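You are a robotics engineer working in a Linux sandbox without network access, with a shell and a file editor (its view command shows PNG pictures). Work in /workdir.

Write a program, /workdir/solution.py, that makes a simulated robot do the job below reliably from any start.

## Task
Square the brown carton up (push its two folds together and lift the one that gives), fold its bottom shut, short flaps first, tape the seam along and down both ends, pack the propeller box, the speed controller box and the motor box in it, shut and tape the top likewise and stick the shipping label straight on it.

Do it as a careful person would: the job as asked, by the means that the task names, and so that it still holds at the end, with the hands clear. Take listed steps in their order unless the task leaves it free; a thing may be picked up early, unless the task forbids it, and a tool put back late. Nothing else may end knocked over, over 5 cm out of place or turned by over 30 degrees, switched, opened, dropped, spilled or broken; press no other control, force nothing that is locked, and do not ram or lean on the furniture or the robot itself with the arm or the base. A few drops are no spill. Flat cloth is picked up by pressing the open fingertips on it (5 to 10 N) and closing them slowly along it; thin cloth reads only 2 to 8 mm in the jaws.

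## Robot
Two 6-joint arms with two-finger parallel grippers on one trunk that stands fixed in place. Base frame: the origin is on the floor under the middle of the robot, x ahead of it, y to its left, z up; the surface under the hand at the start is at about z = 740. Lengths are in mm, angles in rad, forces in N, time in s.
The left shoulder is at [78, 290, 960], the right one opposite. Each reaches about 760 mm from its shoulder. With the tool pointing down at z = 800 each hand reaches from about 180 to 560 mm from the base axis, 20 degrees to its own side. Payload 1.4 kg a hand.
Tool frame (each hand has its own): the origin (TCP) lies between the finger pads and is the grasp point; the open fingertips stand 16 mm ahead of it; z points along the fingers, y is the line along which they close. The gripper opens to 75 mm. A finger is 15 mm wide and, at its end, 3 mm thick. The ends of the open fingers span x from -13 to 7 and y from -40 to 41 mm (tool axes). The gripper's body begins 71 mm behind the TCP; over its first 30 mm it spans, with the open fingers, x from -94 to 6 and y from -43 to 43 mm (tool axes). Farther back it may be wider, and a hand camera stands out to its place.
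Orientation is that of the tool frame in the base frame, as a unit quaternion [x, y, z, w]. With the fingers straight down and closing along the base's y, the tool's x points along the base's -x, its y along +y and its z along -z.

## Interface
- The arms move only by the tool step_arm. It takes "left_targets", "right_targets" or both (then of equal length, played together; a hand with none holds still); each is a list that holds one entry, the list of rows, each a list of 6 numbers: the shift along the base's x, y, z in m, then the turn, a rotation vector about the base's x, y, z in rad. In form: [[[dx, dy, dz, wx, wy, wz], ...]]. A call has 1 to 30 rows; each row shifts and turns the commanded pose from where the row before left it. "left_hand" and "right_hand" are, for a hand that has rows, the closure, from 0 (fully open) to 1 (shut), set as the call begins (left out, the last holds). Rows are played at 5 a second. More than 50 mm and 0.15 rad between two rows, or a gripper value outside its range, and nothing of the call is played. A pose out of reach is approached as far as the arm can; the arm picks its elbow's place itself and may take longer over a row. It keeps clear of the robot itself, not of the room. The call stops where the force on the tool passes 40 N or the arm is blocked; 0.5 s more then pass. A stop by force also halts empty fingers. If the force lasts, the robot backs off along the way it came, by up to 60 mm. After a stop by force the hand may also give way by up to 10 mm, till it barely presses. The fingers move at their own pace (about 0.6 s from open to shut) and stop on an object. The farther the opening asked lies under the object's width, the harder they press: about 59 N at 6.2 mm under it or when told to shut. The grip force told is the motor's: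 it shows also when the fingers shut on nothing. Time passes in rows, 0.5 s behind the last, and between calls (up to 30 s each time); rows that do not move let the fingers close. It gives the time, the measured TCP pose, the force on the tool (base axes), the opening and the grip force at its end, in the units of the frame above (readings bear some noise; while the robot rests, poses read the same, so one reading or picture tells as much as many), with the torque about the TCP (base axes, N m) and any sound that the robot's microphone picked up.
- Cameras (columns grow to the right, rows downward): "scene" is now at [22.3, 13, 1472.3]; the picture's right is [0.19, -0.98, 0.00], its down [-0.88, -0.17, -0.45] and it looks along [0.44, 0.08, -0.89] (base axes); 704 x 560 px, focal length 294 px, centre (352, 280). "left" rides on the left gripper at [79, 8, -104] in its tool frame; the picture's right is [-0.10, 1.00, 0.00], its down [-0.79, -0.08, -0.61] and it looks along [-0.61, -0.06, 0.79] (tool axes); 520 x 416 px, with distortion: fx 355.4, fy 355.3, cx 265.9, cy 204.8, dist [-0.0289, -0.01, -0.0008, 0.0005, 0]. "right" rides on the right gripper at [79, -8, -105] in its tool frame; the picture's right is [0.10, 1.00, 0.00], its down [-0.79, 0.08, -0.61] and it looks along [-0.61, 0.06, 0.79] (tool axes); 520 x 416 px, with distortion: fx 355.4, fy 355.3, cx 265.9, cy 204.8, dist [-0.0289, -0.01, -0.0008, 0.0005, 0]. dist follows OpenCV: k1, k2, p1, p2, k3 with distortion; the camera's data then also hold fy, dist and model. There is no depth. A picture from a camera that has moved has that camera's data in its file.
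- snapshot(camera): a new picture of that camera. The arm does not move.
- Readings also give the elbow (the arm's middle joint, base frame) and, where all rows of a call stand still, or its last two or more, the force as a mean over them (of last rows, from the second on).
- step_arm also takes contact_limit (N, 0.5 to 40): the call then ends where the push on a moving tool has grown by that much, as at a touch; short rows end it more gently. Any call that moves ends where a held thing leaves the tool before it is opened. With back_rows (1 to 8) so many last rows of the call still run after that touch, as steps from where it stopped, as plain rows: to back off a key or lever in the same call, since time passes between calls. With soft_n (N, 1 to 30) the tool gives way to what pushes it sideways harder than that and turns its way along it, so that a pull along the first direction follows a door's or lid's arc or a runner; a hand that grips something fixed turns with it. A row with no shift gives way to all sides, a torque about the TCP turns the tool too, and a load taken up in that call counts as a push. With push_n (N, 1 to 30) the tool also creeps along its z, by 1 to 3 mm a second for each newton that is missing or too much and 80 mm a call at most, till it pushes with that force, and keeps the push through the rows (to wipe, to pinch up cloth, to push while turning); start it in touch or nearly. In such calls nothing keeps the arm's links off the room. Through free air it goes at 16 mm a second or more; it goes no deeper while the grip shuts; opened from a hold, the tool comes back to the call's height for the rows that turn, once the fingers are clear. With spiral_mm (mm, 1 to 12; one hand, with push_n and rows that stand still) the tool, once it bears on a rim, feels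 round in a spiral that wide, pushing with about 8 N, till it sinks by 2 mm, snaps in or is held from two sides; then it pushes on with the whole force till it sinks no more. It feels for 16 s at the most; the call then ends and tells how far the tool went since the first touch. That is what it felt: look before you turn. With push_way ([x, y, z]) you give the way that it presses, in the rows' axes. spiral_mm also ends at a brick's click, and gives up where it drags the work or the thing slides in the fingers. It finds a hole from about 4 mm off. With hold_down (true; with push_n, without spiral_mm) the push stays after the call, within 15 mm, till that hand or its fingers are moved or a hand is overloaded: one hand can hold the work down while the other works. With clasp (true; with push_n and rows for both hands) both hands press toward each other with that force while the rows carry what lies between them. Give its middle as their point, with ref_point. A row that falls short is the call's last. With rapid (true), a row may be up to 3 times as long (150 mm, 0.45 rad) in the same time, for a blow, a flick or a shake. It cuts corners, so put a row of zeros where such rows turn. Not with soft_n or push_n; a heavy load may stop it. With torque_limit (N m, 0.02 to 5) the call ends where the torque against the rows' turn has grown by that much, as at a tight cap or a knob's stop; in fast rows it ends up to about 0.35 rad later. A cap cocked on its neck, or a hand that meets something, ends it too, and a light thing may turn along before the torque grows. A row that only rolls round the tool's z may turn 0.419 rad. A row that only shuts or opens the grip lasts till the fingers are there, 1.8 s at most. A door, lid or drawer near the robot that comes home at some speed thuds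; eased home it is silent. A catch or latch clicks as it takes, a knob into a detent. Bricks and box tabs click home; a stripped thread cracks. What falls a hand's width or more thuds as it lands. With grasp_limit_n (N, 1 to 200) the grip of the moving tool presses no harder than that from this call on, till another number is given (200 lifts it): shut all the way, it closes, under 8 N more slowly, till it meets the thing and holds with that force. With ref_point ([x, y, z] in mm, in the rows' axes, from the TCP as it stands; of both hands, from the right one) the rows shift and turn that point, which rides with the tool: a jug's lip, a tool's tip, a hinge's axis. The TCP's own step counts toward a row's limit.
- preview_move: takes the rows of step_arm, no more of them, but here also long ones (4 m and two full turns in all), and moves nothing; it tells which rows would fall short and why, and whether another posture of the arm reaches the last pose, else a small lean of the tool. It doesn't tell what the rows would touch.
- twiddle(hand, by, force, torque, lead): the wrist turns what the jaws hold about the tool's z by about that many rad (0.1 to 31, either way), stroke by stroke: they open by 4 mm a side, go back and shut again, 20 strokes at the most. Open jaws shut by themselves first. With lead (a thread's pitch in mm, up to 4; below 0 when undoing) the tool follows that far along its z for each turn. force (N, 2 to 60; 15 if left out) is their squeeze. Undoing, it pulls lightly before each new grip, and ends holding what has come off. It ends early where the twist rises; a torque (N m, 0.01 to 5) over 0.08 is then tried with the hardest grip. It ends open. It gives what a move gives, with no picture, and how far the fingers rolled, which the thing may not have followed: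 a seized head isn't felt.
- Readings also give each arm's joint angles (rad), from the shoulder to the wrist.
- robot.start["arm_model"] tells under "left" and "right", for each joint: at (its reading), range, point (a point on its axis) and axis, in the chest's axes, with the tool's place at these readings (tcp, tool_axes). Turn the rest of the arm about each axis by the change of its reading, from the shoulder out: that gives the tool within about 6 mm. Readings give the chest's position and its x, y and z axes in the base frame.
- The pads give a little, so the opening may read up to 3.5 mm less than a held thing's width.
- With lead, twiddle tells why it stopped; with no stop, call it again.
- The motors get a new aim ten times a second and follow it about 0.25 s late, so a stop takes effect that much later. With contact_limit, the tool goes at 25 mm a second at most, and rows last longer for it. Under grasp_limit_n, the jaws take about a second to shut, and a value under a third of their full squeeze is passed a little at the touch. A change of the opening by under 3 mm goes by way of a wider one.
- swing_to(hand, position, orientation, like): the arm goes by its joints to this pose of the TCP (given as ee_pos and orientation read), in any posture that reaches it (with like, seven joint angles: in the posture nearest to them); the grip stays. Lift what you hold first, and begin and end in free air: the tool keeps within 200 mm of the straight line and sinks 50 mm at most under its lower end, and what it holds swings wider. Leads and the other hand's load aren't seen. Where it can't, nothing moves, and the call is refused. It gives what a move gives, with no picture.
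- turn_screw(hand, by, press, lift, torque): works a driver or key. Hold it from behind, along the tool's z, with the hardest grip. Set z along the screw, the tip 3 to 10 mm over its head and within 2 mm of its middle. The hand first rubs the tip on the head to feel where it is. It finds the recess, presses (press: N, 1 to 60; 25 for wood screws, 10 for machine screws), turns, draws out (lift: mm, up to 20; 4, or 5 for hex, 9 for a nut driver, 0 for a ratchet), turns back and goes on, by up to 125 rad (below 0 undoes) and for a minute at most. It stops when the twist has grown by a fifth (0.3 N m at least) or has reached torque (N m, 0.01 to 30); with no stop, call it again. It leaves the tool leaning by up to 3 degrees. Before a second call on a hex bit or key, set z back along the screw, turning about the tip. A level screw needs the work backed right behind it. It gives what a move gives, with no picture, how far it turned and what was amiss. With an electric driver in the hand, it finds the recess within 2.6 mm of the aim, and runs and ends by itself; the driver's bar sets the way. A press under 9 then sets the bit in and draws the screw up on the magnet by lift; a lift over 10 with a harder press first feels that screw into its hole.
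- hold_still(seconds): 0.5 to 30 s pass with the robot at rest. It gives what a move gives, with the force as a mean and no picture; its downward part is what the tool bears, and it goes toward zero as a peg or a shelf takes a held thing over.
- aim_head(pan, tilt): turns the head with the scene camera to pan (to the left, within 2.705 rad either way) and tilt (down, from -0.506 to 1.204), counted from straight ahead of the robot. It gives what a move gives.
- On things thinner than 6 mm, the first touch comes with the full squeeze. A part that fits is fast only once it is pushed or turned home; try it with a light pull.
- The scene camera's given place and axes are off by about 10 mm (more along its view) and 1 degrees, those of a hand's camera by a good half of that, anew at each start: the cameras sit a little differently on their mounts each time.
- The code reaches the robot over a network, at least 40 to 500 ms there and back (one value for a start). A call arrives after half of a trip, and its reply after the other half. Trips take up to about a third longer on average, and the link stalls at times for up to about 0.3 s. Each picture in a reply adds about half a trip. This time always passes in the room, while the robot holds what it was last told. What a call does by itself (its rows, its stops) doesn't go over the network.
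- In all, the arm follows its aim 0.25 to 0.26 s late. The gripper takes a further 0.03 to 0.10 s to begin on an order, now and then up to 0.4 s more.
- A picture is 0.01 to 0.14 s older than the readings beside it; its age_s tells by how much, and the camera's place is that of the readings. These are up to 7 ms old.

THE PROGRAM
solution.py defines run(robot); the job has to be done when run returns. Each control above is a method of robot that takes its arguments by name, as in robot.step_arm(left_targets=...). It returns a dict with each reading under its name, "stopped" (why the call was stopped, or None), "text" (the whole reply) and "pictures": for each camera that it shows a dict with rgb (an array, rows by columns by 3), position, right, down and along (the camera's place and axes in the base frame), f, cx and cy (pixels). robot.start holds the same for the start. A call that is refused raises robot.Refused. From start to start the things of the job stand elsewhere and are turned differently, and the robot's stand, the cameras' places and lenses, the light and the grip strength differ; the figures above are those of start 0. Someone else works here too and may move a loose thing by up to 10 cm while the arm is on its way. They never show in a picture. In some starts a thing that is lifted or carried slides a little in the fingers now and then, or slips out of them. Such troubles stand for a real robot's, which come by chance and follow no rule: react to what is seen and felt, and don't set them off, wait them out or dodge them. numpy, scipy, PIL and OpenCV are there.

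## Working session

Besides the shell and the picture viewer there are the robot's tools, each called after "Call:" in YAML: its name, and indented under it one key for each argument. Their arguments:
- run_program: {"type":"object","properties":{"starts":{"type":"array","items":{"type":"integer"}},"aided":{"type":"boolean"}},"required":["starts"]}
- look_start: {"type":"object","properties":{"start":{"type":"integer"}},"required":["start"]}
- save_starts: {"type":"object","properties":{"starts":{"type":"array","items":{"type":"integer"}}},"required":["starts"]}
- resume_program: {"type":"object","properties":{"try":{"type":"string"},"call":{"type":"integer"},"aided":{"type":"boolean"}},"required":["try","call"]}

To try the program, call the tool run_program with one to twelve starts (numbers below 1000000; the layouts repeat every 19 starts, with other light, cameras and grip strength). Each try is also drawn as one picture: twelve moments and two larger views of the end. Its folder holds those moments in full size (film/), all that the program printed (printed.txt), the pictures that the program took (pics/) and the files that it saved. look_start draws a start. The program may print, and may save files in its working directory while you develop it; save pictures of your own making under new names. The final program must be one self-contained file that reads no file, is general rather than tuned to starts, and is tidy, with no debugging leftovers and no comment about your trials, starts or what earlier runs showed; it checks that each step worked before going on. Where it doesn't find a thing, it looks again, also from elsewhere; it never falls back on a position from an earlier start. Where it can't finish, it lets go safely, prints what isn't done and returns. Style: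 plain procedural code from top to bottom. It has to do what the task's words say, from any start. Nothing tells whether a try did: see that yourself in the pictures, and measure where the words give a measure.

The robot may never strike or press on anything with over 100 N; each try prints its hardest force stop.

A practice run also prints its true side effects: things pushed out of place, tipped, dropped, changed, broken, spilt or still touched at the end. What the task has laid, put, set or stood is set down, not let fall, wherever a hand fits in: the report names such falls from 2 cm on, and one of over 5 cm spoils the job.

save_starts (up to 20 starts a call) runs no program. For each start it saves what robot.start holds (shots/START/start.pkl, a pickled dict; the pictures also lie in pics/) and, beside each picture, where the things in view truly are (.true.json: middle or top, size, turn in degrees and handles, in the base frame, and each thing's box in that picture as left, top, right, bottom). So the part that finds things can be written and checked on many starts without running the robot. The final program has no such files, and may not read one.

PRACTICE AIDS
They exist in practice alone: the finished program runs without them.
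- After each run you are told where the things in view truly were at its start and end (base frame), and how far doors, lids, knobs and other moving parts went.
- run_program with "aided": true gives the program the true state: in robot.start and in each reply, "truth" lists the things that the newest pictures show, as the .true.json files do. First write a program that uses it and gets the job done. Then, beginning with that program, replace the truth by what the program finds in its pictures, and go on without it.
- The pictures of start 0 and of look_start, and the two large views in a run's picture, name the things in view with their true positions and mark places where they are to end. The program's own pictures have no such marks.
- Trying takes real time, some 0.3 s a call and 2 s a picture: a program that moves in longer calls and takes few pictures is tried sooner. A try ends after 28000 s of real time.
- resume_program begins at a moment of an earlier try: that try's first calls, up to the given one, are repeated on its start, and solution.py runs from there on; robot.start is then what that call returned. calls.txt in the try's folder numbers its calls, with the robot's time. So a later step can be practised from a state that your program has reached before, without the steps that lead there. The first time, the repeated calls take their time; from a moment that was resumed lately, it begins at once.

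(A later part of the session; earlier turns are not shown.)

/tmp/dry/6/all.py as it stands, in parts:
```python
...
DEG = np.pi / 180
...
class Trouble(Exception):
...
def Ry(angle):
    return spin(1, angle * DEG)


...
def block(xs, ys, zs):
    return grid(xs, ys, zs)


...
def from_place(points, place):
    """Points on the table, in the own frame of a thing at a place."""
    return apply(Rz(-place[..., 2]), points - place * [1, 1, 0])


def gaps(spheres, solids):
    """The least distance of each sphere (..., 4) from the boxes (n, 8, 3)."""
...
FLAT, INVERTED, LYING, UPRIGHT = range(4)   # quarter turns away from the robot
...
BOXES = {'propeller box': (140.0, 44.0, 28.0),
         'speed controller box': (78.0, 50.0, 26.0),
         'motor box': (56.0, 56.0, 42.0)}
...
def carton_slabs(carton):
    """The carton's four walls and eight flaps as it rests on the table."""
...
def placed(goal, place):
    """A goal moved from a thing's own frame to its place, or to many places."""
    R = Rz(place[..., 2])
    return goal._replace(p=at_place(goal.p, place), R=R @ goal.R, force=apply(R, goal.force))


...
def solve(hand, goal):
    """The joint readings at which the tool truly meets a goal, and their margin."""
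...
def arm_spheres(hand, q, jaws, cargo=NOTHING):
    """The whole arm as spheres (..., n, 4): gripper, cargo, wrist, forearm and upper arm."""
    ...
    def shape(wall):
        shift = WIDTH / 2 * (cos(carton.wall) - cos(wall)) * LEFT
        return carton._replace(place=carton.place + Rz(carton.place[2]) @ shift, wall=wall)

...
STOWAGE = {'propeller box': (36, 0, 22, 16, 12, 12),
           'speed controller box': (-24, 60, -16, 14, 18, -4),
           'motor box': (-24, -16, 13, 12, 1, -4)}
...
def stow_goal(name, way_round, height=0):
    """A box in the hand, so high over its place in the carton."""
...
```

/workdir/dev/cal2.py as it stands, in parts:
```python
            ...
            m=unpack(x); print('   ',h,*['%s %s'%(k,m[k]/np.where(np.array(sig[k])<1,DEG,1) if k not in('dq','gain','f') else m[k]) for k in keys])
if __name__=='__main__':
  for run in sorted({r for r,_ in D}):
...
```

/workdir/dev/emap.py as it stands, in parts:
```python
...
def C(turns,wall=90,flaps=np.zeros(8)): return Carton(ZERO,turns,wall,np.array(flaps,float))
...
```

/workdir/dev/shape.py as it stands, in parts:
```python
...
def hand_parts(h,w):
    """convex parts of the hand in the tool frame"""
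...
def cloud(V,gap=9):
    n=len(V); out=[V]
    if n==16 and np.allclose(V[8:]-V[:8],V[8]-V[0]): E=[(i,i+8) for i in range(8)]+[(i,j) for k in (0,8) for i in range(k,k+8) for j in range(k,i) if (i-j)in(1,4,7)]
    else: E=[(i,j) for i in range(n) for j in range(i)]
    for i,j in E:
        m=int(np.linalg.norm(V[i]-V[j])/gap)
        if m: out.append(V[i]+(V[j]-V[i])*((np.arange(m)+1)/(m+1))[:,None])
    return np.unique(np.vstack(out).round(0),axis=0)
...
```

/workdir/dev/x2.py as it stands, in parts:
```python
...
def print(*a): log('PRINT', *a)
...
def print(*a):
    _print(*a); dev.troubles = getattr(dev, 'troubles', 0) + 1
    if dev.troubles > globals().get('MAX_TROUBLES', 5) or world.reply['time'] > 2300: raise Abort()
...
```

```bash
cd /workdir; cat > /tmp/t.py <<'E'
exec(open('/workdir/dev/off.py').read()); exec(open('/workdir/dev/emap.py').read())
import builtins; print=builtins.print
c=C(UPRIGHT,90,[90]*4+[0]*4); walls=carton_slabs(c)
for place in ([380,-210,-2],[365,-230,-2],[400,-190,-2]):
  place=np.array(place,float)
  for wr in [(1,1),(1,-1),(-1,1),(-1,-1)]:
    o=[]
    for name in STOWAGE:
        g=placed(stow_goal(name,wr,0),place); q,m=solve('right',g); S=arm_spheres('right',q,g.jaws,g.cargo)[-20:]
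        L=np.c_[from_place(S[:,:3],place),S[:,3]]; G=np.array([gaps(L,w[None]) for w in walls])
        o.append('%s m%.2f gap %.0f wall %d sph %d'%(name[:5],m,G.min(),*np.unravel_index(G.argmin(),G.shape)))
    print(place,wr,' | '.join(o))
E
python /tmp/t.py; grep -n "leant" runs/050*/out.txt | head; ls runs | tail -12
```

```text
[ 380. -210.   -2.] (1, 1) prope m0.35 gap 1 wall 8 sph 2 | speed m0.33 gap -15 wall 8 sph 2 | motor m0.32 gap 14 wall 8 sph 2
[ 380. -210.   -2.] (1, -1) prope m0.35 gap -26 wall 8 sph 2 | speed m0.34 gap -16 wall 8 sph 2 | motor m0.33 gap 20 wall 8 sph 2
[ 380. -210.   -2.] (-1, 1) prope m0.97 gap -6 wall 8 sph 2 | speed m0.78 gap -13 wall 11 sph 2 | motor m0.80 gap 16 wall 8 sph 2
[ 380. -210.   -2.] (-1, -1) prope m0.64 gap -23 wall 8 sph 2 | speed m0.88 gap -29 wall 8 sph 2 | motor m0.91 gap 19 wall 8 sph 2
[ 365. -230.   -2.] (1, 1) prope m0.41 gap 0 wall 8 sph 2 | speed m0.39 gap -16 wall 8 sph 2 | motor m0.38 gap 14 wall 8 sph 2
[ 365. -230.   -2.] (1, -1) prope m0.42 gap -27 wall 8 sph 2 | speed m0.40 gap -18 wall 8 sph 2 | motor m0.39 gap 20 wall 8 sph 2
[ 365. -230.   -2.] (-1, 1) prope m0.93 gap -6 wall 8 sph 2 | speed m0.84 gap -12 wall 8 sph 2 | motor m0.84 gap 15 wall 8 sph 2
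[ 365. -230.   -2.] (-1, -1) prope m0.69 gap -24 wall 8 sph 2 | speed m0.91 gap -28 wall 8 sph 2 | motor m0.88 gap 19 wall 8 sph 2
[ 400. -190.   -2.] (1, 1) prope m0.30 gap 2 wall 8 sph 2 | speed m0.27 gap -14 wall 8 sph 2 | motor m0.27 gap 14 wall 8 sph 2
[ 400. -190.   -2.] (1, -1) prope m0.30 gap -25 wall 8 sph 2 | speed m0.29 gap -16 wall 8 sph 2 | motor m0.28 gap 20 wall 8 sph 2
[ 400. -190.   -2.] (-1, 1) prope m0.99 gap -6 wall 8 sph 2 | speed m0.71 gap -15 wall 11 sph 2 | motor m0.75 gap 16 wall 8 sph 2
[ 400. -190.   -2.] (-1, -1) prope m0.57 gap -23 wall 8 sph 2 | speed m0.80 gap -29 wall 8 sph 2 | motor m0.85 gap 19 wall 8 sph 2
runs/050_start1/out.txt:570:      !! the right forearm leant on something, up to 7 N
runs/050_start1/out.txt:572:      !! the right forearm leant on something, up to 7 N
runs/050_start1/out.txt:574:      !! the right forearm leant on something, up to 8 N
runs/050_start1/out.txt:576:      !! the right forearm leant on something, up to 10 N
runs/050_start1/out.txt:578:      !! the right forearm leant on something, up to 10 N
runs/050_start1/out.txt:580:      !! the right forearm leant on something, up to 11 N
runs/050_start1/out.txt:582:      !! the right forearm leant on something, up to 10 N
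runs/050_start1/out.txt:584:      !! the right forearm leant on something, up to 6 N
runs/050_start1/out.txt:792:      !! the left forearm leant on something, up to 9 N
runs/050_start16/out.txt:722:      !! the right forearm leant on something, up to 8 N
049_start0
049_start1
049_start16
049_start6
049_start7
049_start8
050_start0
050_start1
050_start16
050_start6
050_start7
050_start8
```

```bash
cd /workdir; sed -n '555,590p;785,795p' runs/050_start1/out.txt | cut -c1-170; echo; sed -n '708,728p' runs/050_start16/out.txt | cut -c1-170; grep -c leant runs/04[5-9]*/out.txt runs/050*/out.txt | grep -v ':0'
```

```text
 379  882 let_go l [395. 100. 748.] e [-0.1  2.  -2.2] [0.5 0.1 0.3] F [-0.1 -0.3  1. ] w70
 380  884 put l [395. 100. 823.] e [-0.2  1.7  1. ] [ 0.4 -0.1  0.4] F [ 0.  -0.3 -0.4] w70
      << relocate True
 381  887 park l [ 329.  324. 1000.] e [-1.1  0.4 -1.1] [ 0.5  0.1 -0.1] F [-0.2  0.4  0.8] w70
 382    FIND scene speed controller box [394.2  99.2 117.5] q 0.66 err [-7.8  3.2 -2.5]
 382  >> pick speed controller box right
 383  894 pick r [412.  64. 823.] e [-3.2 -0.7 -4.1] [-0.3  0.1  0.1] F [-0.1 -0.9  1.4] w70
 384    FIND right speed controller box [393.  104.2 120.1] q 0.56 err [-9.   8.2  0.1]
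 385  897 pick r [401.  90. 752.] e [-3.4 -2.  -3.1] [-0.3  0.2 -0.1] F [-0.2 -0.6  0.9] w70
 386  898 settle r [401.  90. 752.] e [1.9 0.1 0.3] [ 0.1 -0.3 -0.3] F [-0.3 -0.  -0. ] w70
 387  901 pick r [401.  90. 752.] e [ 2.2  0.4 -0.1] [-0.1  0.  -0.2] F [ 0.   0.4 -0.2] w49
 388  904 pick r [401.  90. 812.] e [ 2.3 -0.   1.1] [ 0.1 -0.4 -0.2] F [-0.3  0.1 -0.2] w49
 389  907 approach r [ 402. -170.  941.] e [-2.4  0.3 -0.4] [ 0.3  0.5 -0.1] F [ 0.2  0.2 -0.5] w49
 391  911 work r [ 384. -170.  801.] e [-2.3 -0.2 -0.5] [ 0.1 -0.2  0.1] F [-0.2 -0.   0.1] w49
 392  913 let_go r [ 378. -170.  769.] e [ 5.  -0.2  8.3] [ 0.2 -1.5 -0.3] F [-0.2  0.9 -2.6] w49
      !! the right forearm leant on something, up to 7 N
 393  914 settle r [ 378. -170.  769.] e [7.5 0.8 7.5] [ 0.5 -1.6 -0.3] F [-0.3  0.7 -2.5] w49
      !! the right forearm leant on something, up to 7 N
 394  916 settle r [ 378. -170.  769.] e [7.1 1.5 7.4] [ 0.5 -1.6 -0.2] F [-0.3  0.3 -1.9] w49
      !! the right forearm leant on something, up to 8 N
 395  917 settle r [ 378. -170.  769.] e [7.1 1.5 7.4] [ 0.5 -1.6 -0.2] F [-0.3  0.3 -1.9] w49
      !! the right forearm leant on something, up to 10 N
 396  918 settle r [ 378. -170.  769.] e [7.  1.3 6.9] [ 0.5 -1.6 -0.2] F [-0.4  0.3 -1.7] w49
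      !! the right forearm leant on something, up to 10 N
 397  919 let_go r [ 378. -170.  761.] e [ 9.1  1.4 14.2] [ 0.5 -2.3  0.2] F [ 0.3  0.9 -4.8] w49
      !! the right forearm leant on something, up to 11 N
 398  920 let_go r [ 378. -170.  761.] e [ 9.2  1.7 14. ] [ 0.6 -2.4  0.1] F [ 0.1  0.8 -3.7] w49
      !! the right forearm leant on something, up to 10 N
 399  923 let_go r [ 378. -170.  761.] e [13.1  3.2 13.1] [ 1.1 -3.4  0.1] F [-0.8  0.3 -3.1] w58
      !! the right forearm leant on something, up to 6 N
 400  927 work r [ 402. -170.  941.] e [-10.8  -3.5 -15. ] [-1.5  3.5  0.5] F [ 1.2 -0.5  4.1] w58
 401  930 park r [ 294. -435. 1000.] e [-0.7 -0.1 -0.6] [0.3 0.4 0.2] F [0.3 0.2 0.4] w58
 402    FIND scene tape gun None q 0.30 err None
 402    SEEN T3 [ 397.1 -213.8   -2.4] wall 90 flaps [90 86 89 85  1  1  0  2] q 0.580895959978843
        TRUE T3 [ 400.8 -219.9   -3.2] wall 90 flaps [90 90 89 90 -2  0  1  1] known 01011111 res 0.8 err [-3.7  6.1  0.7]
 402  >> arrange packing
 539 1259 work r [365. -43. 790.] e [0.7 1.  2.1] [ 0.3 -0.2  0. ] F [ 2.4 -3.2 -0.3] w22
 540 1261 work l [446. -49. 840.] e [-3.6 -2.5  9.6] [-2.3  0.6 -0.8] F [  0.7  -1.5 -14.2] w0
 540 1261 work r [362. -40. 790.] e [3.3 1.6 2.3] [ 0.6 -0.4 -0. ] F [-2.7 -0.5  1.3] w22
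 541 1265 work r [344. -17. 890.] e [-2.4 -9.4 -8.9] [-2.7  0.5  0.3] F [0.9 0.6 0.3] w22
      HEARD snap
 542 1268 work l [448. -34. 893.] e [-4.4 -1.1 -1.6] [-0.7  1.  -0.7] F [ 0.6 -0.3 -0.7] w0
 542  >> put tape gun right [ 449.  -685.2    9.6]
      !! the left forearm leant on something, up to 9 N
 545 1285 put r [ 414. -708.  831.] e [-2.6  0.5 -5.2] [ 0.1  0.6 -0. ] F [-0.   0.3  1. ] w22
 546 1287 let_go r [ 414. -708.  779.] e [-1.1 -0.4 -3.8] [-0.2  0.5  0.1] F [-0.2  0.3  1.1] w22
 547 1288 settle r [ 414. -708.  779.] e [-1.5  2.3 -3.6] [0.3 0.3 0.4] F [ 0.  -0.1  0.5] w22

 417 1028 put l [328.  81. 813.] e [ 2.  -1.4  1.8] [-0.2 -0.6 -0.1] F [ 0.1  0.  -0.7] w70
      << relocate True
 418 1031 park l [ 329.  324. 1000.] e [-1.  -1.4  0.9] [-0.1  0.3  0. ] F [ 0.3  0.6 -0.6] w70
 419    FIND scene speed controller box [345.5  71.  -19.2] q 0.74 err [-13.5  -3.   -0.2]
 419  >> pick speed controller box right
 421 1039 pick r [309.  84. 823.] e [-1.7 -3.7 -3.8] [-0.4  0.2  0.3] F [-0.3 -0.4  0.7] w70
 422    FIND right speed controller box [342.   72.  -19.4] q 0.55 err [-17.   -2.   -0.4]
 423 1043 pick r [327.  77. 752.] e [-1.  -3.1 -2.2] [-0.5  0.   0.4] F [-0.1 -0.2  0.2] w70
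 424 1044 settle r [327.  77. 752.] e [-0.5 -2.2 -1.5] [-0.2  0.1  0. ] F [-0.4 -0.1  0.6] w70
 425 1045 settle r [327.  77. 752.] e [-0.1  0.1 -0.9] [-0.2  0.1  0.1] F [-0.   0.1  0.2] w70
 426 1049 pick r [327.  77. 752.] e [-0.7  1.1 -0.5] [ 0.   0.1 -0. ] F [ 0.3  0.  -0.2] w49
 427 1052 pick r [327.  77. 812.] e [1.  1.9 4.4] [ 0.6 -0.2 -0.2] F [-0.1  0.1 -0.4] w49
 428 1057 approach r [ 351. -209.  941.] e [-0.5 -2.1 -1.1] [-0.3 -0.   0.2] F [-0.3  0.4  0.6] w49
 430 1061 work r [ 333. -207.  801.] e [-1.5 -3.5 -1.6] [-0.5  0.1 -0.1] F [-0.2  0.9  1.4] w49
      !! the right forearm leant on something, up to 8 N
 431 1064 let_go r [ 327. -206.  769.] e [15.6  8.2  8.1] [ 2.4 -3.7  0. ] F [-1.9 -0.2 -1.4] w49
      !! the right forearm leant on something, up to 12 N
 432 1065 settle r [ 327. -206.  769.] e [14.3 10.3  6.8] [ 2.4 -3.6  0.4] F [-1.4 -1.6 -2.9] w49
      !! the right forearm leant on something, up to 13 N
 433 1066 settle r [ 327. -206.  769.] e [13.7  9.5  6.5] [ 2.3 -3.5  0.3] F [-1.5 -1.4 -2.5] w49
      !! the right forearm leant on something, up to 13 N
runs/048_start1/out.txt:8
runs/048_start8/out.txt:11
runs/050_start1/out.txt:9
runs/050_start16/out.txt:9
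runs/050_start8/out.txt:9
```

```bash
cd /workdir; cat > /tmp/t.py <<'E'
exec(open('/workdir/dev/off.py').read()); exec(open('/workdir/dev/emap.py').read())
import builtins; print=builtins.print
c=C(UPRIGHT,90,[90]*4+[0]*4); slabs=carton_slabs(c); walls=slabs[:4]; flaps=slabs[8:]
P=np.array([[385,-210,-2.],[365,-235,2],[400,-190,-6]])
def ev(name,prm,wr):
    STOWAGE[name]=prm; gw=gf=gs=99; mm=9
    for h in (0,20,50,90):
        g=stow_goal(name,wr,h); g=g._replace(jaws=BOXES[name][1]+8)
        q,m=solve('right',placed(g,P)); S=arm_spheres('right',q,g.jaws); L=np.dstack([from_place(S[...,:3],P[:,None]),S[...,3]])
        gw=min(gw,gaps(L[0,:-20],walls).min()); gf=min(gf,gaps(L[0,:-20],flaps).min()); gs=min(gs,gaps(L[:,-20:],flaps).min()); mm=min(mm,m.min())
    return gw,gf,gs,mm
for name,prm in list(STOWAGE.items()):
    for wr in [(1,1),(-1,1)]: print(name,prm,wr,np.round(ev(name,prm,wr),1))
import itertools
base=dict(STOWAGE)
for name,aheads,depths in (('propeller box',(-30,-15,0,10,22,35),(14,16)),('speed controller box',(-22,-16,-8,0,8,16,22),(12,14))):
  across,along=base[name][:2]
  for sgn in ((1,) if along==0 else (1,-1)):
    R=[]
    for ahead,depth,pitch,lean in itertools.product(aheads,depths,range(-36,25,6),(0,4,8,12,16)):
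        prm=(across,sgn*along,ahead,depth,pitch,lean); e=np.min([ev(name,prm,wr) for wr in [(1,1),(-1,1)]],0)
        R.append((min(e[0],e[1]+3,e[2]-6),prm,np.round(e,1)))
    R.sort(key=lambda r:-r[0])
    for r in R[:7]: print(name,'%.1f'%r[0],r[1],r[2])
E
time python /tmp/t.py
```

```text
propeller box (36, 0, 22, 16, 12, 12) (1, 1) [-10.   -8.2  -1.1   0.2]
propeller box (36, 0, 22, 16, 12, 12) (-1, 1) [-10.   -8.2  -6.1   0.7]
speed controller box (-24, 60, -16, 14, 18, -4) (1, 1) [-12.1  -9.1 -17.3   0.2]
speed controller box (-24, 60, -16, 14, 18, -4) (-1, 1) [-12.1  -9.1 -18.5   0.4]
motor box (-24, -16, 13, 12, 1, -4) (1, 1) [ -8.8 -13.2  13.3   0.2]
motor box (-24, -16, 13, 12, 1, -4) (-1, 1) [ -8.8 -13.2  14.3   0.4]
propeller box -1.3 (36, 0, -30, 14, -12, 16) [-1.3 -1.9 22.7  0.1]
propeller box -1.3 (36, 0, 35, 14, -18, 16) [-1.3 -1.9 14.1 -0.1]
propeller box -1.6 (36, 0, -15, 14, -6, 16) [-1.6 -2.1 23.5  0.1]
propeller box -1.7 (36, 0, 22, 14, -24, 16) [-1.7 -2.1  4.6 -0.2]
propeller box -1.7 (36, 0, 0, 14, -24, 16) [-1.7 -3.6 12.7 -0.1]
propeller box -2.2 (36, 0, 10, 14, -18, 16) [-1.3 -5.2 18.4 -0.1]
propeller box -2.2 (36, 0, -30, 16, -12, 16) [-2.2 -2.4 20.8  0.1]
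speed controller box -17.0 (-24, 60, 8, 14, 24, 0) [-17.  -12.3 -10.6   0.1]
speed controller box -17.0 (-24, 60, -22, 12, 0, 0) [-17.  -15.   10.1   0.1]
speed controller box -17.0 (-24, 60, -16, 12, 12, 0) [-17.  -15.7   0.8   0.1]
speed controller box -17.0 (-24, 60, 22, 12, -18, 0) [-17.  -16.6   2.   -0.2]
speed controller box -17.0 (-24, 60, -22, 14, 6, 0) [-17.  -17.1   4.5   0.1]
speed controller box -17.0 (-24, 60, -8, 14, 18, 0) [-17.  -13.9 -10.6   0.2]
speed controller box -17.0 (-24, 60, 8, 12, 24, 0) [-17.  -13.3 -10.6   0.1]
speed controller box -14.6 (-24, -60, -16, 12, 24, 8) [-14.6 -14.6  45.6   0.2]
speed controller box -14.6 (-24, -60, -16, 12, 24, 4) [-14.6 -14.6  45.6   0.1]
speed controller box -14.6 (-24, -60, -16, 12, 24, 0) [-14.6 -14.6  45.5   0.1]
speed controller box -14.6 (-24, -60, -16, 14, 24, 4) [-14.6 -14.6  45.4   0.1]
speed controller box -14.6 (-24, -60, -16, 14, 24, 8) [-14.6 -14.6  45.5   0.2]
speed controller box -14.6 (-24, -60, -16, 14, 24, 0) [-14.6 -14.6  45.4   0.1]
speed controller box -16.3 (-24, -60, -16, 14, 24, 12) [-16.3 -14.6  45.5   0.3]
real	0m34.707s
user	0m32.496s
sys	0m0.106s
```

```bash
cd /workdir; head -c 2500 dev/shape.py; echo; echo ----; head -c 1500 dev/sph.py; grep -ln "STOW\|stow" dev/*.py /tmp/*.py; ls runs/050_start1/views | head -100 | tr '\n' ' '
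```

```text
def box8(x,y,z): return np.array([[a,b,c] for a in x for b in y for c in z],float)
def tube(a,b,r,n=8):
    a,b=np.array(a,float),np.array(b,float); d=(b-a)/np.linalg.norm(b-a); u=np.cross(d,[.1,.2,1] if abs(d[2])<.9 else [1,0,0]); u/=np.linalg.norm(u)
    t=np.arange(n)*2*np.pi/n; c=r*(np.cos(t)[:,None]*u+np.sin(t)[:,None]*np.cross(d,u)); return np.vstack([a+c,b+c])
def hand_parts(h,w):
    """convex parts of the hand in the tool frame"""
    P={}; cy=-8*SIDE[h]
    for s in (1,-1):
        o=w/2
        P['tip%+d'%s]=np.vstack([box8((-8,7),(s*o,s*(o+3)),(16,)),box8((-20,7),(s*o,s*(o+10)),(-15,))])
        P['fin%+d'%s]=np.vstack([box8((-20,7),(s*o,s*(o+10)),(-15,)),box8((-55,7),(s*o,s*(o+25)),(-50,))])
        P['root%+d'%s]=np.vstack([box8((-55,7),(s*o,s*(o+25)),(-50,)),box8((-94,7),(s*o,s*(o+25)),(-66,))])
    P['rail']=box8((-94,6),(-43,43),(-66,-95))
    P['motor']=tube((-44,0,-95),(-44,0,-195),30)
    P['cam']=np.array([79,cy,-104])+box8((-11,11),(-11,11),(-24,0))@Ry(-37.5*DEG).T
    P['stalk']=tube((-15,cy,-126),(75,cy,-126),6,4)
    return P
def arm_parts(h,q,w):
    p,R,pts,ax=chain(h,q); P={k:p+v@R.T for k,v in hand_parts(h,w).items()}; a=-ax[4]*SIDE[h]
    P['wrist']=tube(pts[4]+30*a,pts[4]+85*a,33); P['j4']=tube(pts[3]-35*ax[3],pts[3]+35*ax[3],33)
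    P['fore']=tube(pts[2],pts[3],32); P['upper']=tube(pts[1],pts[2],42)
    return P
def cloud(V,gap=9):
    n=len(V); out=[V]
    if n==16 and np.allclose(V[8:]-V[:8],V[8]-V[0]): E=[(i,i+8) for i in range(8)]+[(i,j) for k in (0,8) for i in range(k,k+8) for j in range(k,i) if (i-j)in(1,4,7)]
    else: E=[(i,j) for i in range(n) for j in range(i)]
    for i,j in E:
        m=int(np.linalg.norm(V[i]-V[j])/gap)
        if m: out.append(V[i]+(V[j]-V[i])*((np.arange(m)+1)/(m+1))[:,None])
    return np.unique(np.vstack(out).round(0),axis=0)
_hc={}
def arm_clouds(h,q,w):
    key=(h,int(w))
    if key not in _hc: _hc[key]={k:cloud(v) for k,v in hand_parts(*key).items()}
    p,R=fk(h,q); C={k:p+v@R.T for k,v in _hc[key].items()}
    for k,v in arm_parts(h,q,w).items():
        if k not in C: C[k]=cloud(v,18)
    return C
def sdf(P,slab):
    o=slab[0]; A=np.array([slab[4]-o,slab[2]-o,slab[1]-o]); L=np.linalg.norm(A,axis=1); d=np.abs((P-o)@(A/L[:,None]).T-L/2)-L/2
    return np.linalg.norm(np.maximum(d,0),axis=1)+np.minimum(d.max(1),0)
CUBE=np.array([[x,y,z] for x in (0,1) for y in (0,1) for z in (0,1)],float)
def slab(o,a,b,c): return np.array(o,float)+CUBE@np.array([a,b,c],float)
def block(c,size,yaw): retur
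----
def hand_spheres(h,w):
    o=w/2; S=[]
    for s in (1,-1): S+=[(-.5,s*(o+2),10,8),(-5,s*(o+4),-8,12),(-10,s*(o+7),-28,18),(-18,s*(o+12),-50,24),(-65,s*(o+12),-62,22),(-18,s*21,-80,27),(-70,s*21,-80,27)]
    S+=[(-44,0,z,32) for z in (-110,-140,-170)]+[(x,-8*SIDE[h],-126,8) for x in (0,20,40,60)]+[(86,-8*SIDE[h],-113,20)]
    return np.array(S,float)
GUN_SPHERES=np.array([(39+30*np.cos(a),9+30*np.sin(a),0,33) for a in np.arange(6)*np.pi/3]+[(143,-50,w,15) for w in (-14,14)]+[(110,-30,w,20) for w in (-10,10)]+[(u,-16.5,0,18) for u in range(-140,-20,25)],float)
def arm_spheres(h,q,w):
    p,R,pts,ax=chain(h,q); H=hand_spheres(h,w); a=-ax[4]*SIDE[h]
    d=(pts[3]-pts[2])/FORE; knee=pts[2]+60*(d*np.sin(BEND)+np.cross(d,ax[2])*np.cos(BEND))
    line=lambda a,b,n,r: np.c_[np.linspace(a,b,n),np.full(n,r)]
    return np.vstack([np.c_[p+H[:,:3]@R.T,H[:,3]],line(pts[4],pts[4]+65*a,3,36),line(pts[3]-15*ax[3],pts[3]+15*ax[3],2,38),line(pts[3],knee,8,40),line(knee-22*ax[2],knee+22*ax[2],2,32),line(pts[2]-25*ax[2],pts[2]+25*ax[2],2,42),line(pts[2],pts[1],7,42)])
def gap(A,B): return (np.linalg.norm(A[:,None,:3]-B[None,:,:3],axis=2)-A[:,None,3]-B[None,:,3]).min()
/tmp/e.py
/tmp/ed4.py
/tmp/t.py
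/tmp/w6.py
0003_scene.pkl 0004_scene.pkl 0005_scene.pkl 0006_scene.pkl 0007_scene.pkl 0008_scene.pkl 0009_scene.pkl 0011_left.pkl 0013_left.pkl 0015_left.pkl 0017_left.pkl 0019_left.pkl 0021_left.pkl 0023_left.pkl 0025_left.pkl 0027_left.pkl 0029_left.pkl 0031_left.pkl 0033_left.pkl 0036_right.pkl 0038_right.pkl 0040_right.pkl 0042_right.pkl 0044_right.pkl 0046_right.pkl 0048_right.pkl 0051_right.pkl 0053_right.pkl 0055_right.pkl 0057_right.pkl 0059_right.pkl 0061_scene.pkl 0063_scene.pkl 0064_scene.pkl 0065_scene.pkl 0066_scene.pkl 0067_scene.pkl 0068_scene.pkl 0070_scene.pkl 0072_left.pkl 0086_scene.pkl 0088_left.pkl 0103_scene.pkl 0105_right.pkl 0122_scene.pkl 0125_scene.pkl 0151_scene.pkl 0154_scene.pkl 0166_scene.pkl 0169_scene.pkl 0179_scene.pkl 0182_scene.pkl 0192_scene.pkl 0194_scene.pkl 0204_scene.pkl 0206_scene.pkl 0208_scene.pkl 0210_scene.pkl 0219_scene.pkl 0220_scene.pkl 0222_scene.pkl 0224_right.pkl 0231_scene.pkl 0274_scene.pkl 0277_scene.pkl 0288_scene.pkl 0290_scene.pkl 0302_scene.pkl 0304_scene.pkl 0316_scene.pkl 0319_scene.pkl 0328_scene.pkl 0329_scene.pkl 0330_scene.pkl 0332_left.pkl 0348_scene.pkl 0350_right.pkl 0356_scene.pkl 0364_scene.pkl 0365_scene.pkl 0366_scene.pkl 0368_left.pkl 0382_scene.pkl 0384_right.pkl 0390_scene.pkl 0402_scene.pkl 0403_scene.pkl 0404_scene.pkl 0406_left.pkl 0420_scene.pkl 0423_right.pkl 0432_scene.pkl 0441_scene.pkl 0444_scene.pkl 0454_scene.pkl 0457_scene.pkl 0467_scene.pkl 0469_scene.pkl 0479_scene.pkl 0481_scene.pkl 
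```

```bash
cd /workdir; cat > /tmp/t.py <<'E'
exec(open('/workdir/dev/off.py').read()); exec(open('/workdir/dev/emap.py').read())
import builtins; print=builtins.print
s=open('/workdir/dev/shape.py').read(); s=s[:s.index('def arm_parts')].replace('Ry(-37.5*DEG)','Ry(-37.5)')+s[s.index('def cloud'):s.index('_hc={}')]; exec(s)
c=C(UPRIGHT,90,[90]*4+[0]*4); slabs=carton_slabs(c); walls=slabs[:4]; flaps=slabs[8:]
P=np.array([[385,-210,-2.],[365,-235,2],[400,-190,-6]])
CL={n:np.vstack([cloud(v,14) for v in hand_parts('right',BOXES[n][1]+8).values()]) for n in BOXES}
def ev(name,prm,wr):
    STOWAGE[name]=prm; gw=gf=gs=99; mm=9
    for h in (0,40,90):
        g=stow_goal(name,wr,h); pts=g.p-g.R@g.point+CL[name]@g.R.T; pts=np.c_[pts,0*pts[:,0]]
        gw=min(gw,gaps(pts,walls).min()); gf=min(gf,gaps(pts,flaps).min())
        if h==0:
            q,m=solve('right',placed(g,P)); S=arm_spheres('right',q,g.jaws)[:,-20:]; L=np.dstack([from_place(S[...,:3],P[:,None]),S[...,3]])
            gs=gaps(L,flaps).min(); mm=m.min()
    return gw,gf,gs,mm*10
if __name__=='__main__':
  for name,prm in list(STOWAGE.items()):
    for wr in [(1,1),(-1,1)]: print(name,prm,wr,np.round(ev(name,prm,wr),1))
  import itertools
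  base=dict(STOWAGE)
  for name,aheads,depths,leans in (('propeller box',(-15,0,10,22,35),(14,),(8,12,16)),('speed controller box',(-22,-16,-8,0,8,16,22),(12,),(-8,-4,0,4))):
    across,along=base[name][:2]
    for sgn in ((1,) if along==0 else (1,-1)):
     for wr in [(1,1),(-1,1)]:
      R=[]
      for ahead,depth,pitch,lean in itertools.product(aheads,depths,range(-36,31,6),leans):
        prm=(across,sgn*along,ahead,depth,pitch,lean); e=np.array(ev(name,prm,wr))
        R.append((min(e[0],e[1]+3,e[2]-4,e[3]*5),prm,np.round(e,1)))
      R.sort(key=lambda r:-r[0])
      for r in R[:4]: print(name,wr,'%.1f'%r[0],r[1],r[2])
E
time python /tmp/t.py
```

```text
propeller box (36, 0, 22, 16, 12, 12) (1, 1) [-1.8  0.2 -1.1  2.3]
propeller box (36, 0, 22, 16, 12, 12) (-1, 1) [-1.8  0.2 -6.1  8.5]
speed controller box (-24, 60, -16, 14, 18, -4) (1, 1) [ -1.6  -1.7 -17.3   1.9]
speed controller box (-24, 60, -16, 14, 18, -4) (-1, 1) [ -1.6  -1.7 -18.5   6.8]
motor box (-24, -16, 13, 12, 1, -4) (1, 1) [-0.1 -1.6 13.3  2. ]
motor box (-24, -16, 13, 12, 1, -4) (-1, 1) [-0.1 -1.6 14.3  7.4]
propeller box (1, 1) 7.3 (36, 0, -15, 14, -6, 16) [ 8.2  4.3 23.5  1.6]
propeller box (1, 1) 5.5 (36, 0, 0, 14, 0, 16) [ 8.3  2.5 21.4  1.8]
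propeller box (1, 1) 5.4 (36, 0, 10, 14, 6, 16) [ 5.4  5.4 16.   2.1]
propeller box (1, 1) 3.5 (36, 0, 22, 14, 12, 16) [3.5 5.  8.5 2.3]
propeller box (-1, 1) 7.3 (36, 0, -15, 14, -6, 16) [ 8.2  4.3 26.9  7.6]
propeller box (-1, 1) 6.1 (36, 0, 35, 14, -12, 16) [ 7.1  3.1 27.4  5.7]
propeller box (-1, 1) 5.8 (36, 0, 22, 14, -12, 16) [ 7.1  2.8 27.4  6.1]
propeller box (-1, 1) 5.8 (36, 0, 35, 14, -6, 16) [ 8.2  2.8 26.   6.3]
speed controller box (1, 1) -1.6 (-24, 60, -22, 12, -6, 0) [-1.6 -1.6 12.1  0. ]
speed controller box (1, 1) -1.6 (-24, 60, -22, 12, 0, 0) [-1.6 -1.6 10.1  0.6]
speed controller box (1, 1) -1.6 (-24, 60, -22, 12, 6, 0) [-1.6 -1.6  6.1  1.1]
speed controller box (1, 1) -1.6 (-24, 60, -16, 12, -6, 0) [-1.6 -1.6 12.2 -0.1]
speed controller box (-1, 1) -1.0 (-24, 60, 22, 12, -30, -8) [-0.1 -1.6  3.   2. ]
speed controller box (-1, 1) -1.4 (-24, 60, 8, 12, -36, -4) [-1.4 -1.6  4.8  1.5]
speed controller box (-1, 1) -1.5 (-24, 60, -22, 12, -18, -4) [-1.5 -1.6  3.4  4.9]
speed controller box (-1, 1) -1.5 (-24, 60, -16, 12, -18, -4) [-1.5 -1.6  3.   4.7]
speed controller box (1, 1) 0.8 (-24, -60, -8, 12, 12, -8) [ 0.8 -1.6  8.6  5. ]
speed controller box (1, 1) -0.8 (-24, -60, 22, 12, 24, -8) [-0.8 -1.8  7.9  5.1]
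speed controller box (1, 1) -0.8 (-24, -60, 0, 12, 30, -8) [-0.8 -1.8 44.2  6.4]
speed controller box (1, 1) -0.9 (-24, -60, 8, 12, 30, -8) [-0.9 -0.9 36.2  6.1]
speed controller box (-1, 1) 0.8 (-24, -60, -8, 12, 12, -8) [ 0.8 -1.6 12.5  4.3]
speed controller box (-1, 1) 0.2 (-24, -60, -16, 12, -18, -8) [ 2.1 -1.8  4.2  8.6]
speed controller box (-1, 1) 0.1 (-24, -60, -22, 12, -12, -8) [ 0.1 -1.3  5.4  7.9]
speed controller box (-1, 1) -0.1 (-24, -60, -16, 12, 6, -8) [-0.1 -1.  10.   5.1]
real	0m8.280s
user	0m7.824s
sys	0m0.070s
```

```bash
cd /workdir; cat > /tmp/t2.py <<'E'
src=open('/tmp/t.py').read(); exec(src[:src.index("if __name__")])
def thick(top_l,top_s): return np.array([block((70,150),(-200,200),(700,top_l)),block((-150,-70),(-200,200),(700,top_l)),block((-200,200),(105,190),(700,top_s)),block((-200,200),(-190,-105),(700,top_s))])
zs=slabs[8:,:,2].max(1); print(zs, slabs[:4,:,2].max(1), slabs[:4,:,2].min(1))
_w=thick(839.6,835.6); _f=thick(zs.max(),zs.min()); realflaps=flaps
def ev(name,prm,wrs=((1,1),(-1,1))):
    STOWAGE[name]=prm; gw=gf=gs=99; mm=9
    for h in (0,40,90):
        g=stow_goal(name,wrs[0],h); pts=g.p-g.R@g.point+CL[name]@g.R.T; pts=np.c_[pts,0*pts[:,0]]
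        gw=min(gw,gaps(pts,_w).min()); gf=min(gf,gaps(pts,_f).min())
    o=[]
    for wr in wrs:
        g=stow_goal(name,wr,0)
        q,m=solve('right',placed(g,P)); S=arm_spheres('right',q,g.jaws)[:,-20:]; L=np.dstack([from_place(S[...,:3],P[:,None]),S[...,3]])
        o+=[gaps(L,realflaps).min(),m.min()*10]
    return np.array([gw,gf,*o])
for name,prm in list(STOWAGE.items()): print(name,prm,np.round(ev(name,prm),1))
import itertools
for name,across,alongs,aheads,depth,leans in (('propeller box',36,(0,),(-15,0,10,22),14,(12,14,16,18)),('speed controller box',-24,(60,45,30,-30,-45,-60),(-22,-12,0,12,22),12,(-8,-4,0)),('motor box',-24,(65,50,35,20,-20,-35,-50,-65),(-13,0,13),12,(-8,-4,0))):
    for along in alongs:
      R=[]
      for ahead,pitch,lean in itertools.product(aheads,range(-30,31,6),leans):
        prm=(across,along,ahead,depth,pitch,lean); e=ev(name,prm)
        R.append((min(e[0],e[1]+3,max(min(e[2]-6,e[3]*5),min(e[4]-6,e[5]*5))),prm,np.round(e,1)))
      R.sort(key=lambda r:-r[0])
      for r in R[:2]: print(name,'%.1f'%r[0],r[1],r[2])
E
time python /tmp/t2.py
```

```text
[908.5 904.5 908.5 904.5] [837.8 833.8 837.8 833.8] [741.8 745.8 741.8 745.8]
propeller box (36, 0, 22, 16, 12, 12) [-2.3 -2.3 -1.1  2.3 -6.1  8.5]
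speed controller box (-24, 60, -16, 14, 18, -4) [ -3.8  -3.8 -17.3   1.9 -18.5   6.8]
motor box (-24, -16, 13, 12, 1, -4) [-0.8 -4.2 13.3  2.  14.3  7.4]
propeller box 8.4 (36, 0, 10, 14, 6, 18) [ 8.4  6.9 18.2  2.1 11.9  7.7]
propeller box 7.3 (36, 0, -15, 14, -6, 16) [ 7.4  4.3 23.5  1.6 26.9  7.6]
speed controller box -8.0 (-24, 60, -22, 12, 12, 0) [-8.  -8.   0.8  1.5 -1.9  8.2]
speed controller box -8.0 (-24, 60, -12, 12, 12, 0) [-8.  -8.   1.2  1.3  0.7  7.9]
speed controller box -8.0 (-24, 45, -22, 12, 6, 0) [-8.  -8.   5.7  1.5  6.3  8.1]
speed controller box -8.0 (-24, 45, -22, 12, 12, 0) [ -8.   -8.    0.3   2.  -14.3   8. ]
speed controller box -5.2 (-24, 30, -22, 12, 0, -4) [-2.3 -5.5 -0.6  1.6  0.8  7.8]
speed controller box -7.5 (-24, 30, -12, 12, 0, -4) [ -2.3 -10.5  -0.5   1.3   0.5   7.5]
speed controller box -2.4 (-24, -30, 12, 12, -6, -4) [-2.4 -2.4  1.8  1.7  5.8  8. ]
speed controller box -2.4 (-24, -30, 22, 12, -6, -4) [-2.4 -2.7  1.9  1.5  5.3  7.7]
speed controller box -2.4 (-24, -45, 22, 12, -6, -4) [-2.4 -2.4  1.8  1.9  6.1  8.2]
speed controller box -2.5 (-24, -45, 12, 12, -12, -4) [-2.5 -2.5  1.7  1.6  8.8  8. ]
speed controller box -2.7 (-24, -60, 22, 12, -18, -4) [-2.7 -2.7 -0.5  1.1  9.1  7.6]
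speed controller box -2.9 (-24, -60, 12, 12, -24, -4) [-2.9 -2.9 -4.1  0.7  7.6  7.3]
motor box -1.9 (-24, 65, -13, 12, 6, -4) [-1.9 -4.6 10.1  0.8  8.2  7. ]
motor box -1.9 (-24, 65, 0, 12, 6, -4) [-1.9 -4.6 10.5  0.5  8.2  6.6]
motor box -1.9 (-24, 50, -13, 12, 6, -4) [-1.9 -4.6  9.6  1.3  8.2  7.4]
motor box -1.9 (-24, 50, 0, 12, 6, -4) [-1.9 -4.6 10.   0.9  8.2  7.1]
motor box -1.9 (-24, 35, -13, 12, 6, -4) [-1.9 -4.6  9.2  1.7  8.3  7.2]
motor box -1.9 (-24, 35, 0, 12, 6, -4) [-1.9 -4.6  9.5  1.3  8.2  7.3]
motor box 2.2 (-24, 20, -13, 12, 0, -8) [6.5 1.7 7.8 1.8 8.2 6.6]
motor box -1.2 (-24, 20, -13, 12, 0, -4) [-0.  -4.2 14.   1.6 15.1  7.6]
motor box 3.6 (-24, -20, 0, 12, -6, -8) [ 6.1  0.6  9.8  2.  13.8  7. ]
motor box 2.7 (-24, -20, -13, 12, -18, -8) [ 5.5 -0.3  5.9  1.2 17.2  7.3]
motor box 4.7 (-24, -35, 0, 12, -18, -8) [ 5.5  1.7  6.   1.2 17.4  7.3]
motor box 4.7 (-24, -35, -13, 12, -24, -8) [ 4.9  1.7  0.8  0.9 16.   7.2]
motor box 5.1 (-24, -50, 13, 12, -18, -8) [ 5.5  2.1  6.1  1.3 17.5  7.4]
motor box 4.7 (-24, -50, 0, 12, -24, -8) [ 4.9  1.7  0.9  1.  16.2  7.3]
motor box 3.9 (-24, -65, 13, 12, -24, -8) [ 4.9  0.9  1.   1.  16.4  7.4]
motor box 2.3 (-24, -65, 0, 12, -30, -8) [ 2.3  0.  -6.1  0.7 13.1  7.3]
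real	0m15.259s
user	0m13.486s
sys	0m0.083s
```

```bash
cd /workdir; cat > /tmp/t3.py <<'E'
src=open('/tmp/t2.py').read(); exec(src[:src.index("for name,prm in list(STOWAGE")])
import itertools
for name,across,alongs,aheads,depth,leans in (('propeller box',41,(0,),(-15,0,10,22),14,(16,18,20,22)),('speed controller box',-18,(45,30,-30,-45,-55),(-22,-12,0,12,22),12,(-4,-2,0,2)),('motor box',-21,(65,50,35,20,-20,-35,-50,-65),(-13,0,13),12,(-6,-4,-2,0))):
    for along in alongs:
      R=[]
      for ahead,pitch,lean in itertools.product(aheads,range(-24,25,6),leans):
        prm=(across,along,ahead,depth,pitch,lean); e=ev(name,prm)
        R.append((min(e[0],e[1]+3,max(min(e[2]-6,e[3]*5),min(e[4]-6,e[5]*5))),prm,np.round(e,1)))
      R.sort(key=lambda r:-r[0])
      for r in R[:3]: print(name,'%.1f'%r[0],r[1],r[2])
E
time python /tmp/t3.py
```

```text
[908.5 904.5 908.5 904.5] [837.8 833.8 837.8 833.8] [741.8 745.8 741.8 745.8]
propeller box 6.3 (41, 0, 10, 14, 6, 20) [ 6.3  6.3 16.4  2.1 12.4  7.5]
propeller box 5.6 (41, 0, -15, 14, -6, 20) [ 5.6  4.3 18.6  1.6 18.6  7. ]
propeller box 5.6 (41, 0, -15, 14, -6, 22) [ 5.6  4.3 12.4  1.6 12.4  6.6]
speed controller box -4.1 (-18, 45, -22, 12, 6, 0) [-2.  -2.   1.7  1.6  1.9  8. ]
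speed controller box -5.0 (-18, 45, -22, 12, 12, 2) [ -5.   -5.3   2.5   2.  -12.1   8.3]
speed controller box -5.0 (-18, 45, -12, 12, 12, 2) [-5.  -5.3  2.9  1.7 -4.9  8.4]
speed controller box -2.5 (-18, 30, -22, 12, 0, 0) [-2.  -5.5  6.   1.5  7.6  7.9]
speed controller box -3.4 (-18, 30, -22, 12, 0, -2) [ 0.8 -5.5  1.3  1.5  2.6  7.8]
speed controller box -4.0 (-18, 30, -12, 12, 6, 0) [-2.  -2.   1.6  1.7  2.   8.2]
speed controller box 1.4 (-18, -30, -12, 12, -18, -4) [ 3.3 -0.6 -3.5  1.2  7.4  7.6]
speed controller box 0.8 (-18, -30, 12, 12, -6, -2) [0.8 0.8 3.7 1.7 7.7 8.1]
speed controller box 0.7 (-18, -30, 0, 12, -12, -2) [ 0.7  0.6  3.5  1.5 10.6  7.9]
speed controller box 0.7 (-18, -45, 22, 12, -12, -2) [ 0.7  0.3  3.6  1.3 10.1  7.6]
speed controller box 0.7 (-18, -45, 12, 12, -18, -4) [ 3.3 -0.3 -3.6  1.   6.7  7.3]
speed controller box 0.6 (-18, -45, 12, 12, -18, -2) [ 0.6 -0.3  1.2  0.9 10.7  7.4]
speed controller box 1.4 (-18, -55, 12, 12, -18, -4) [ 3.3 -1.6 -3.5  1.3  7.4  7.7]
speed controller box 0.7 (-18, -55, 22, 12, -18, -4) [ 3.3 -0.3 -3.6  1.   6.7  7.3]
speed controller box 0.6 (-18, -55, 12, 12, -18, -2) [ 0.6 -1.6  1.2  1.2 11.5  7.7]
motor box -0.9 (-21, 65, -13, 12, 6, -6) [ 4.2 -3.9  5.8  1.   3.5  6.9]
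motor box -0.9 (-21, 65, 0, 12, 6, -6) [ 4.2 -3.9  6.2  0.6  3.5  6.5]
motor box -0.9 (-21, 65, 13, 12, 6, -6) [ 4.2 -3.9  6.6  0.3  3.6  6.1]
motor box -0.9 (-21, 50, -13, 12, 6, -6) [ 4.2 -3.9  5.4  1.4  3.6  6.8]
motor box -0.9 (-21, 50, 0, 12, 6, -6) [ 4.2 -3.9  5.8  1.   3.6  6.9]
motor box -0.9 (-21, 50, 13, 12, 6, -6) [ 4.2 -3.9  6.1  0.7  3.5  6.6]
motor box 1.1 (-21, 35, -13, 12, 6, -4) [ 1.1 -1.6  8.3  1.7  7.2  7.1]
motor box -0.9 (-21, 35, 0, 12, 6, -6) [ 4.2 -3.9  5.4  1.4  3.6  6.8]
motor box -0.9 (-21, 35, 13, 12, 6, -6) [ 4.2 -3.9  5.7  1.1  3.6  6.9]
motor box 4.3 (-21, 20, -13, 12, 0, -6) [ 6.   1.3 10.2  1.7 10.7  7. ]
motor box 1.8 (-21, 20, -13, 12, 0, -4) [ 2.2 -1.2 13.3  1.6 14.1  7.6]
motor box 1.1 (-21, 20, 0, 12, 6, -4) [ 1.1 -1.6  8.2  1.8  7.2  7.1]
motor box 4.9 (-21, -20, 13, 12, 0, -6) [ 6.   2.3 10.2  2.1 10.9  6.9]
motor box 3.6 (-21, -20, 0, 12, -6, -6) [ 5.8  0.6 12.3  1.9 16.3  7.5]
motor box 2.7 (-21, -20, -13, 12, -18, -6) [ 5.1 -0.3  8.5  1.1 19.7  7.3]
motor box 4.7 (-21, -35, 0, 12, -18, -6) [ 5.1  1.7  8.5  1.1 19.8  7.4]
motor box 3.6 (-21, -35, -13, 12, -24, -6) [ 3.6  1.4  3.5  0.8 18.5  7.3]
motor box 2.3 (-21, -35, 13, 12, -12, -6) [ 5.4 -0.7 11.5  1.4 19.   7.5]
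motor box 4.8 (-21, -50, 13, 12, -18, -6) [ 5.1  1.8  8.6  1.2 20.   7.4]
motor box 3.6 (-21, -50, 0, 12, -24, -6) [ 3.6  1.4  3.5  0.9 18.7  7.3]
motor box 1.4 (-21, -50, 13, 12, -18, -4) [ 2.  -1.6 12.1  1.1 23.2  7.5]
motor box 3.6 (-21, -65, 13, 12, -24, -6) [ 3.6  0.9  3.6  0.9 18.9  7.4]
motor box 0.6 (-21, -65, 13, 12, -24, -4) [ 0.6 -1.8  7.4  0.8 22.1  7.5]
motor box -2.2 (-21, -65, 13, 12, -24, -2) [-2.2 -4.9 11.8  0.7 26.   7.5]
real	0m13.420s
user	0m12.401s
sys	0m0.061s
```

```bash
cd /workdir; cat > /tmp/t3.py <<'E'
src=open('/tmp/t2.py').read(); exec(src[:src.index("for name,prm in list(STOWAGE")].replace('(0,40,90)','(0,20,40,65,90,120,160)'))
for name,prms in (('propeller box',[(41,0,-15,14,-6,20),(40,0,-12,14,-5,18),(40,0,0,14,0,18),(40,0,10,14,6,18),(40,0,10,14,5,19)]),('speed controller box',[(-18,-52,20,12,-14,-2),(-18,-50,18,12,-14,-2),(-18,-48,18,12,-13,-3),(-18,-50,20,12,-13,-2)]),('motor box',[(-21,28,-13,12,3,-5),(-21,30,-13,12,4,-4),(-21,28,-13,12,4,-4)])):
    for prm in prms: print(name,prm,np.round(ev(name,prm),1))
E
time python /tmp/t3.py; sed -n '786,793p' runs/050_start1/out.txt | cut -c1-150; grep -n "^54[2-5]\|^ *54[2-5]" runs/050_start1/calls.txt | cut -c1-200
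```

```text
[908.5 904.5 908.5 904.5] [837.8 833.8 837.8 833.8] [741.8 745.8 741.8 745.8]
propeller box (41, 0, -15, 14, -6, 20) [ 5.6  4.3 18.6  1.6 18.6  7. ]
propeller box (40, 0, -12, 14, -5, 18) [ 6.5  3.4 23.8  1.7 23.8  7.4]
propeller box (40, 0, 0, 14, 0, 18) [ 6.7  2.5 22.9  1.8 22.9  7.5]
propeller box (40, 0, 10, 14, 6, 18) [ 4.4  4.3 18.3  2.1 12.2  7.8]
propeller box (40, 0, 10, 14, 5, 19) [ 6.6  4.4 18.8  2.  15.3  7.6]
speed controller box (-18, -52, 20, 12, -14, -2) [ 0.7  0.7  2.9  1.3 10.9  7.7]
speed controller box (-18, -50, 18, 12, -14, -2) [ 0.7  0.7  2.9  1.3 10.9  7.7]
speed controller box (-18, -48, 18, 12, -13, -3) [2.1 2.1 1.  1.4 8.6 7.7]
speed controller box (-18, -50, 20, 12, -13, -2) [ 0.7  0.7  3.3  1.4 10.7  7.8]
motor box (-21, 28, -13, 12, 3, -5) [3.5 0.3 9.4 1.7 9.  7.1]
motor box (-21, 30, -13, 12, 4, -4) [ 1.2 -1.4 10.2  1.7  9.7  7.3]
motor box (-21, 28, -13, 12, 4, -4) [ 1.2 -1.4 10.1  1.7  9.7  7.2]
 540 1261 work l [446. -49. 840.] e [-3.6 -2.5  9.6] [-2.3  0.6 -0.8] F [  0.7  -1.5 -14.2] w0
 540 1261 work r [362. -40. 790.] e [3.3 1.6 2.3] [ 0.6 -0.4 -0. ] F [-2.7 -0.5  1.3] w22
 541 1265 work r [344. -17. 890.] e [-2.4 -9.4 -8.9] [-2.7  0.5  0.3] F [0.9 0.6 0.3] w22
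      HEARD snap
 542 1268 work l [448. -34. 893.] e [-4.4 -1.1 -1.6] [-0.7  1.  -0.7] F [ 0.6 -0.3 -0.7] w0
 542  >> put tape gun right [ 449.  -685.2    9.6]
      !! the left forearm leant on something, up to 9 N
 545 1285 put r [ 414. -708.  831.] e [-2.6  0.5 -5.2] [ 0.1  0.6 -0. ] F [-0.   0.3  1. ] w22
542:542 1268.0 s step_arm
543:543 1276.0 s step_arm
544:544 1282.8 s step_arm
545:545 1284.8 s step_arm
real	0m1.162s
user	0m0.815s
sys	0m0.069s
```

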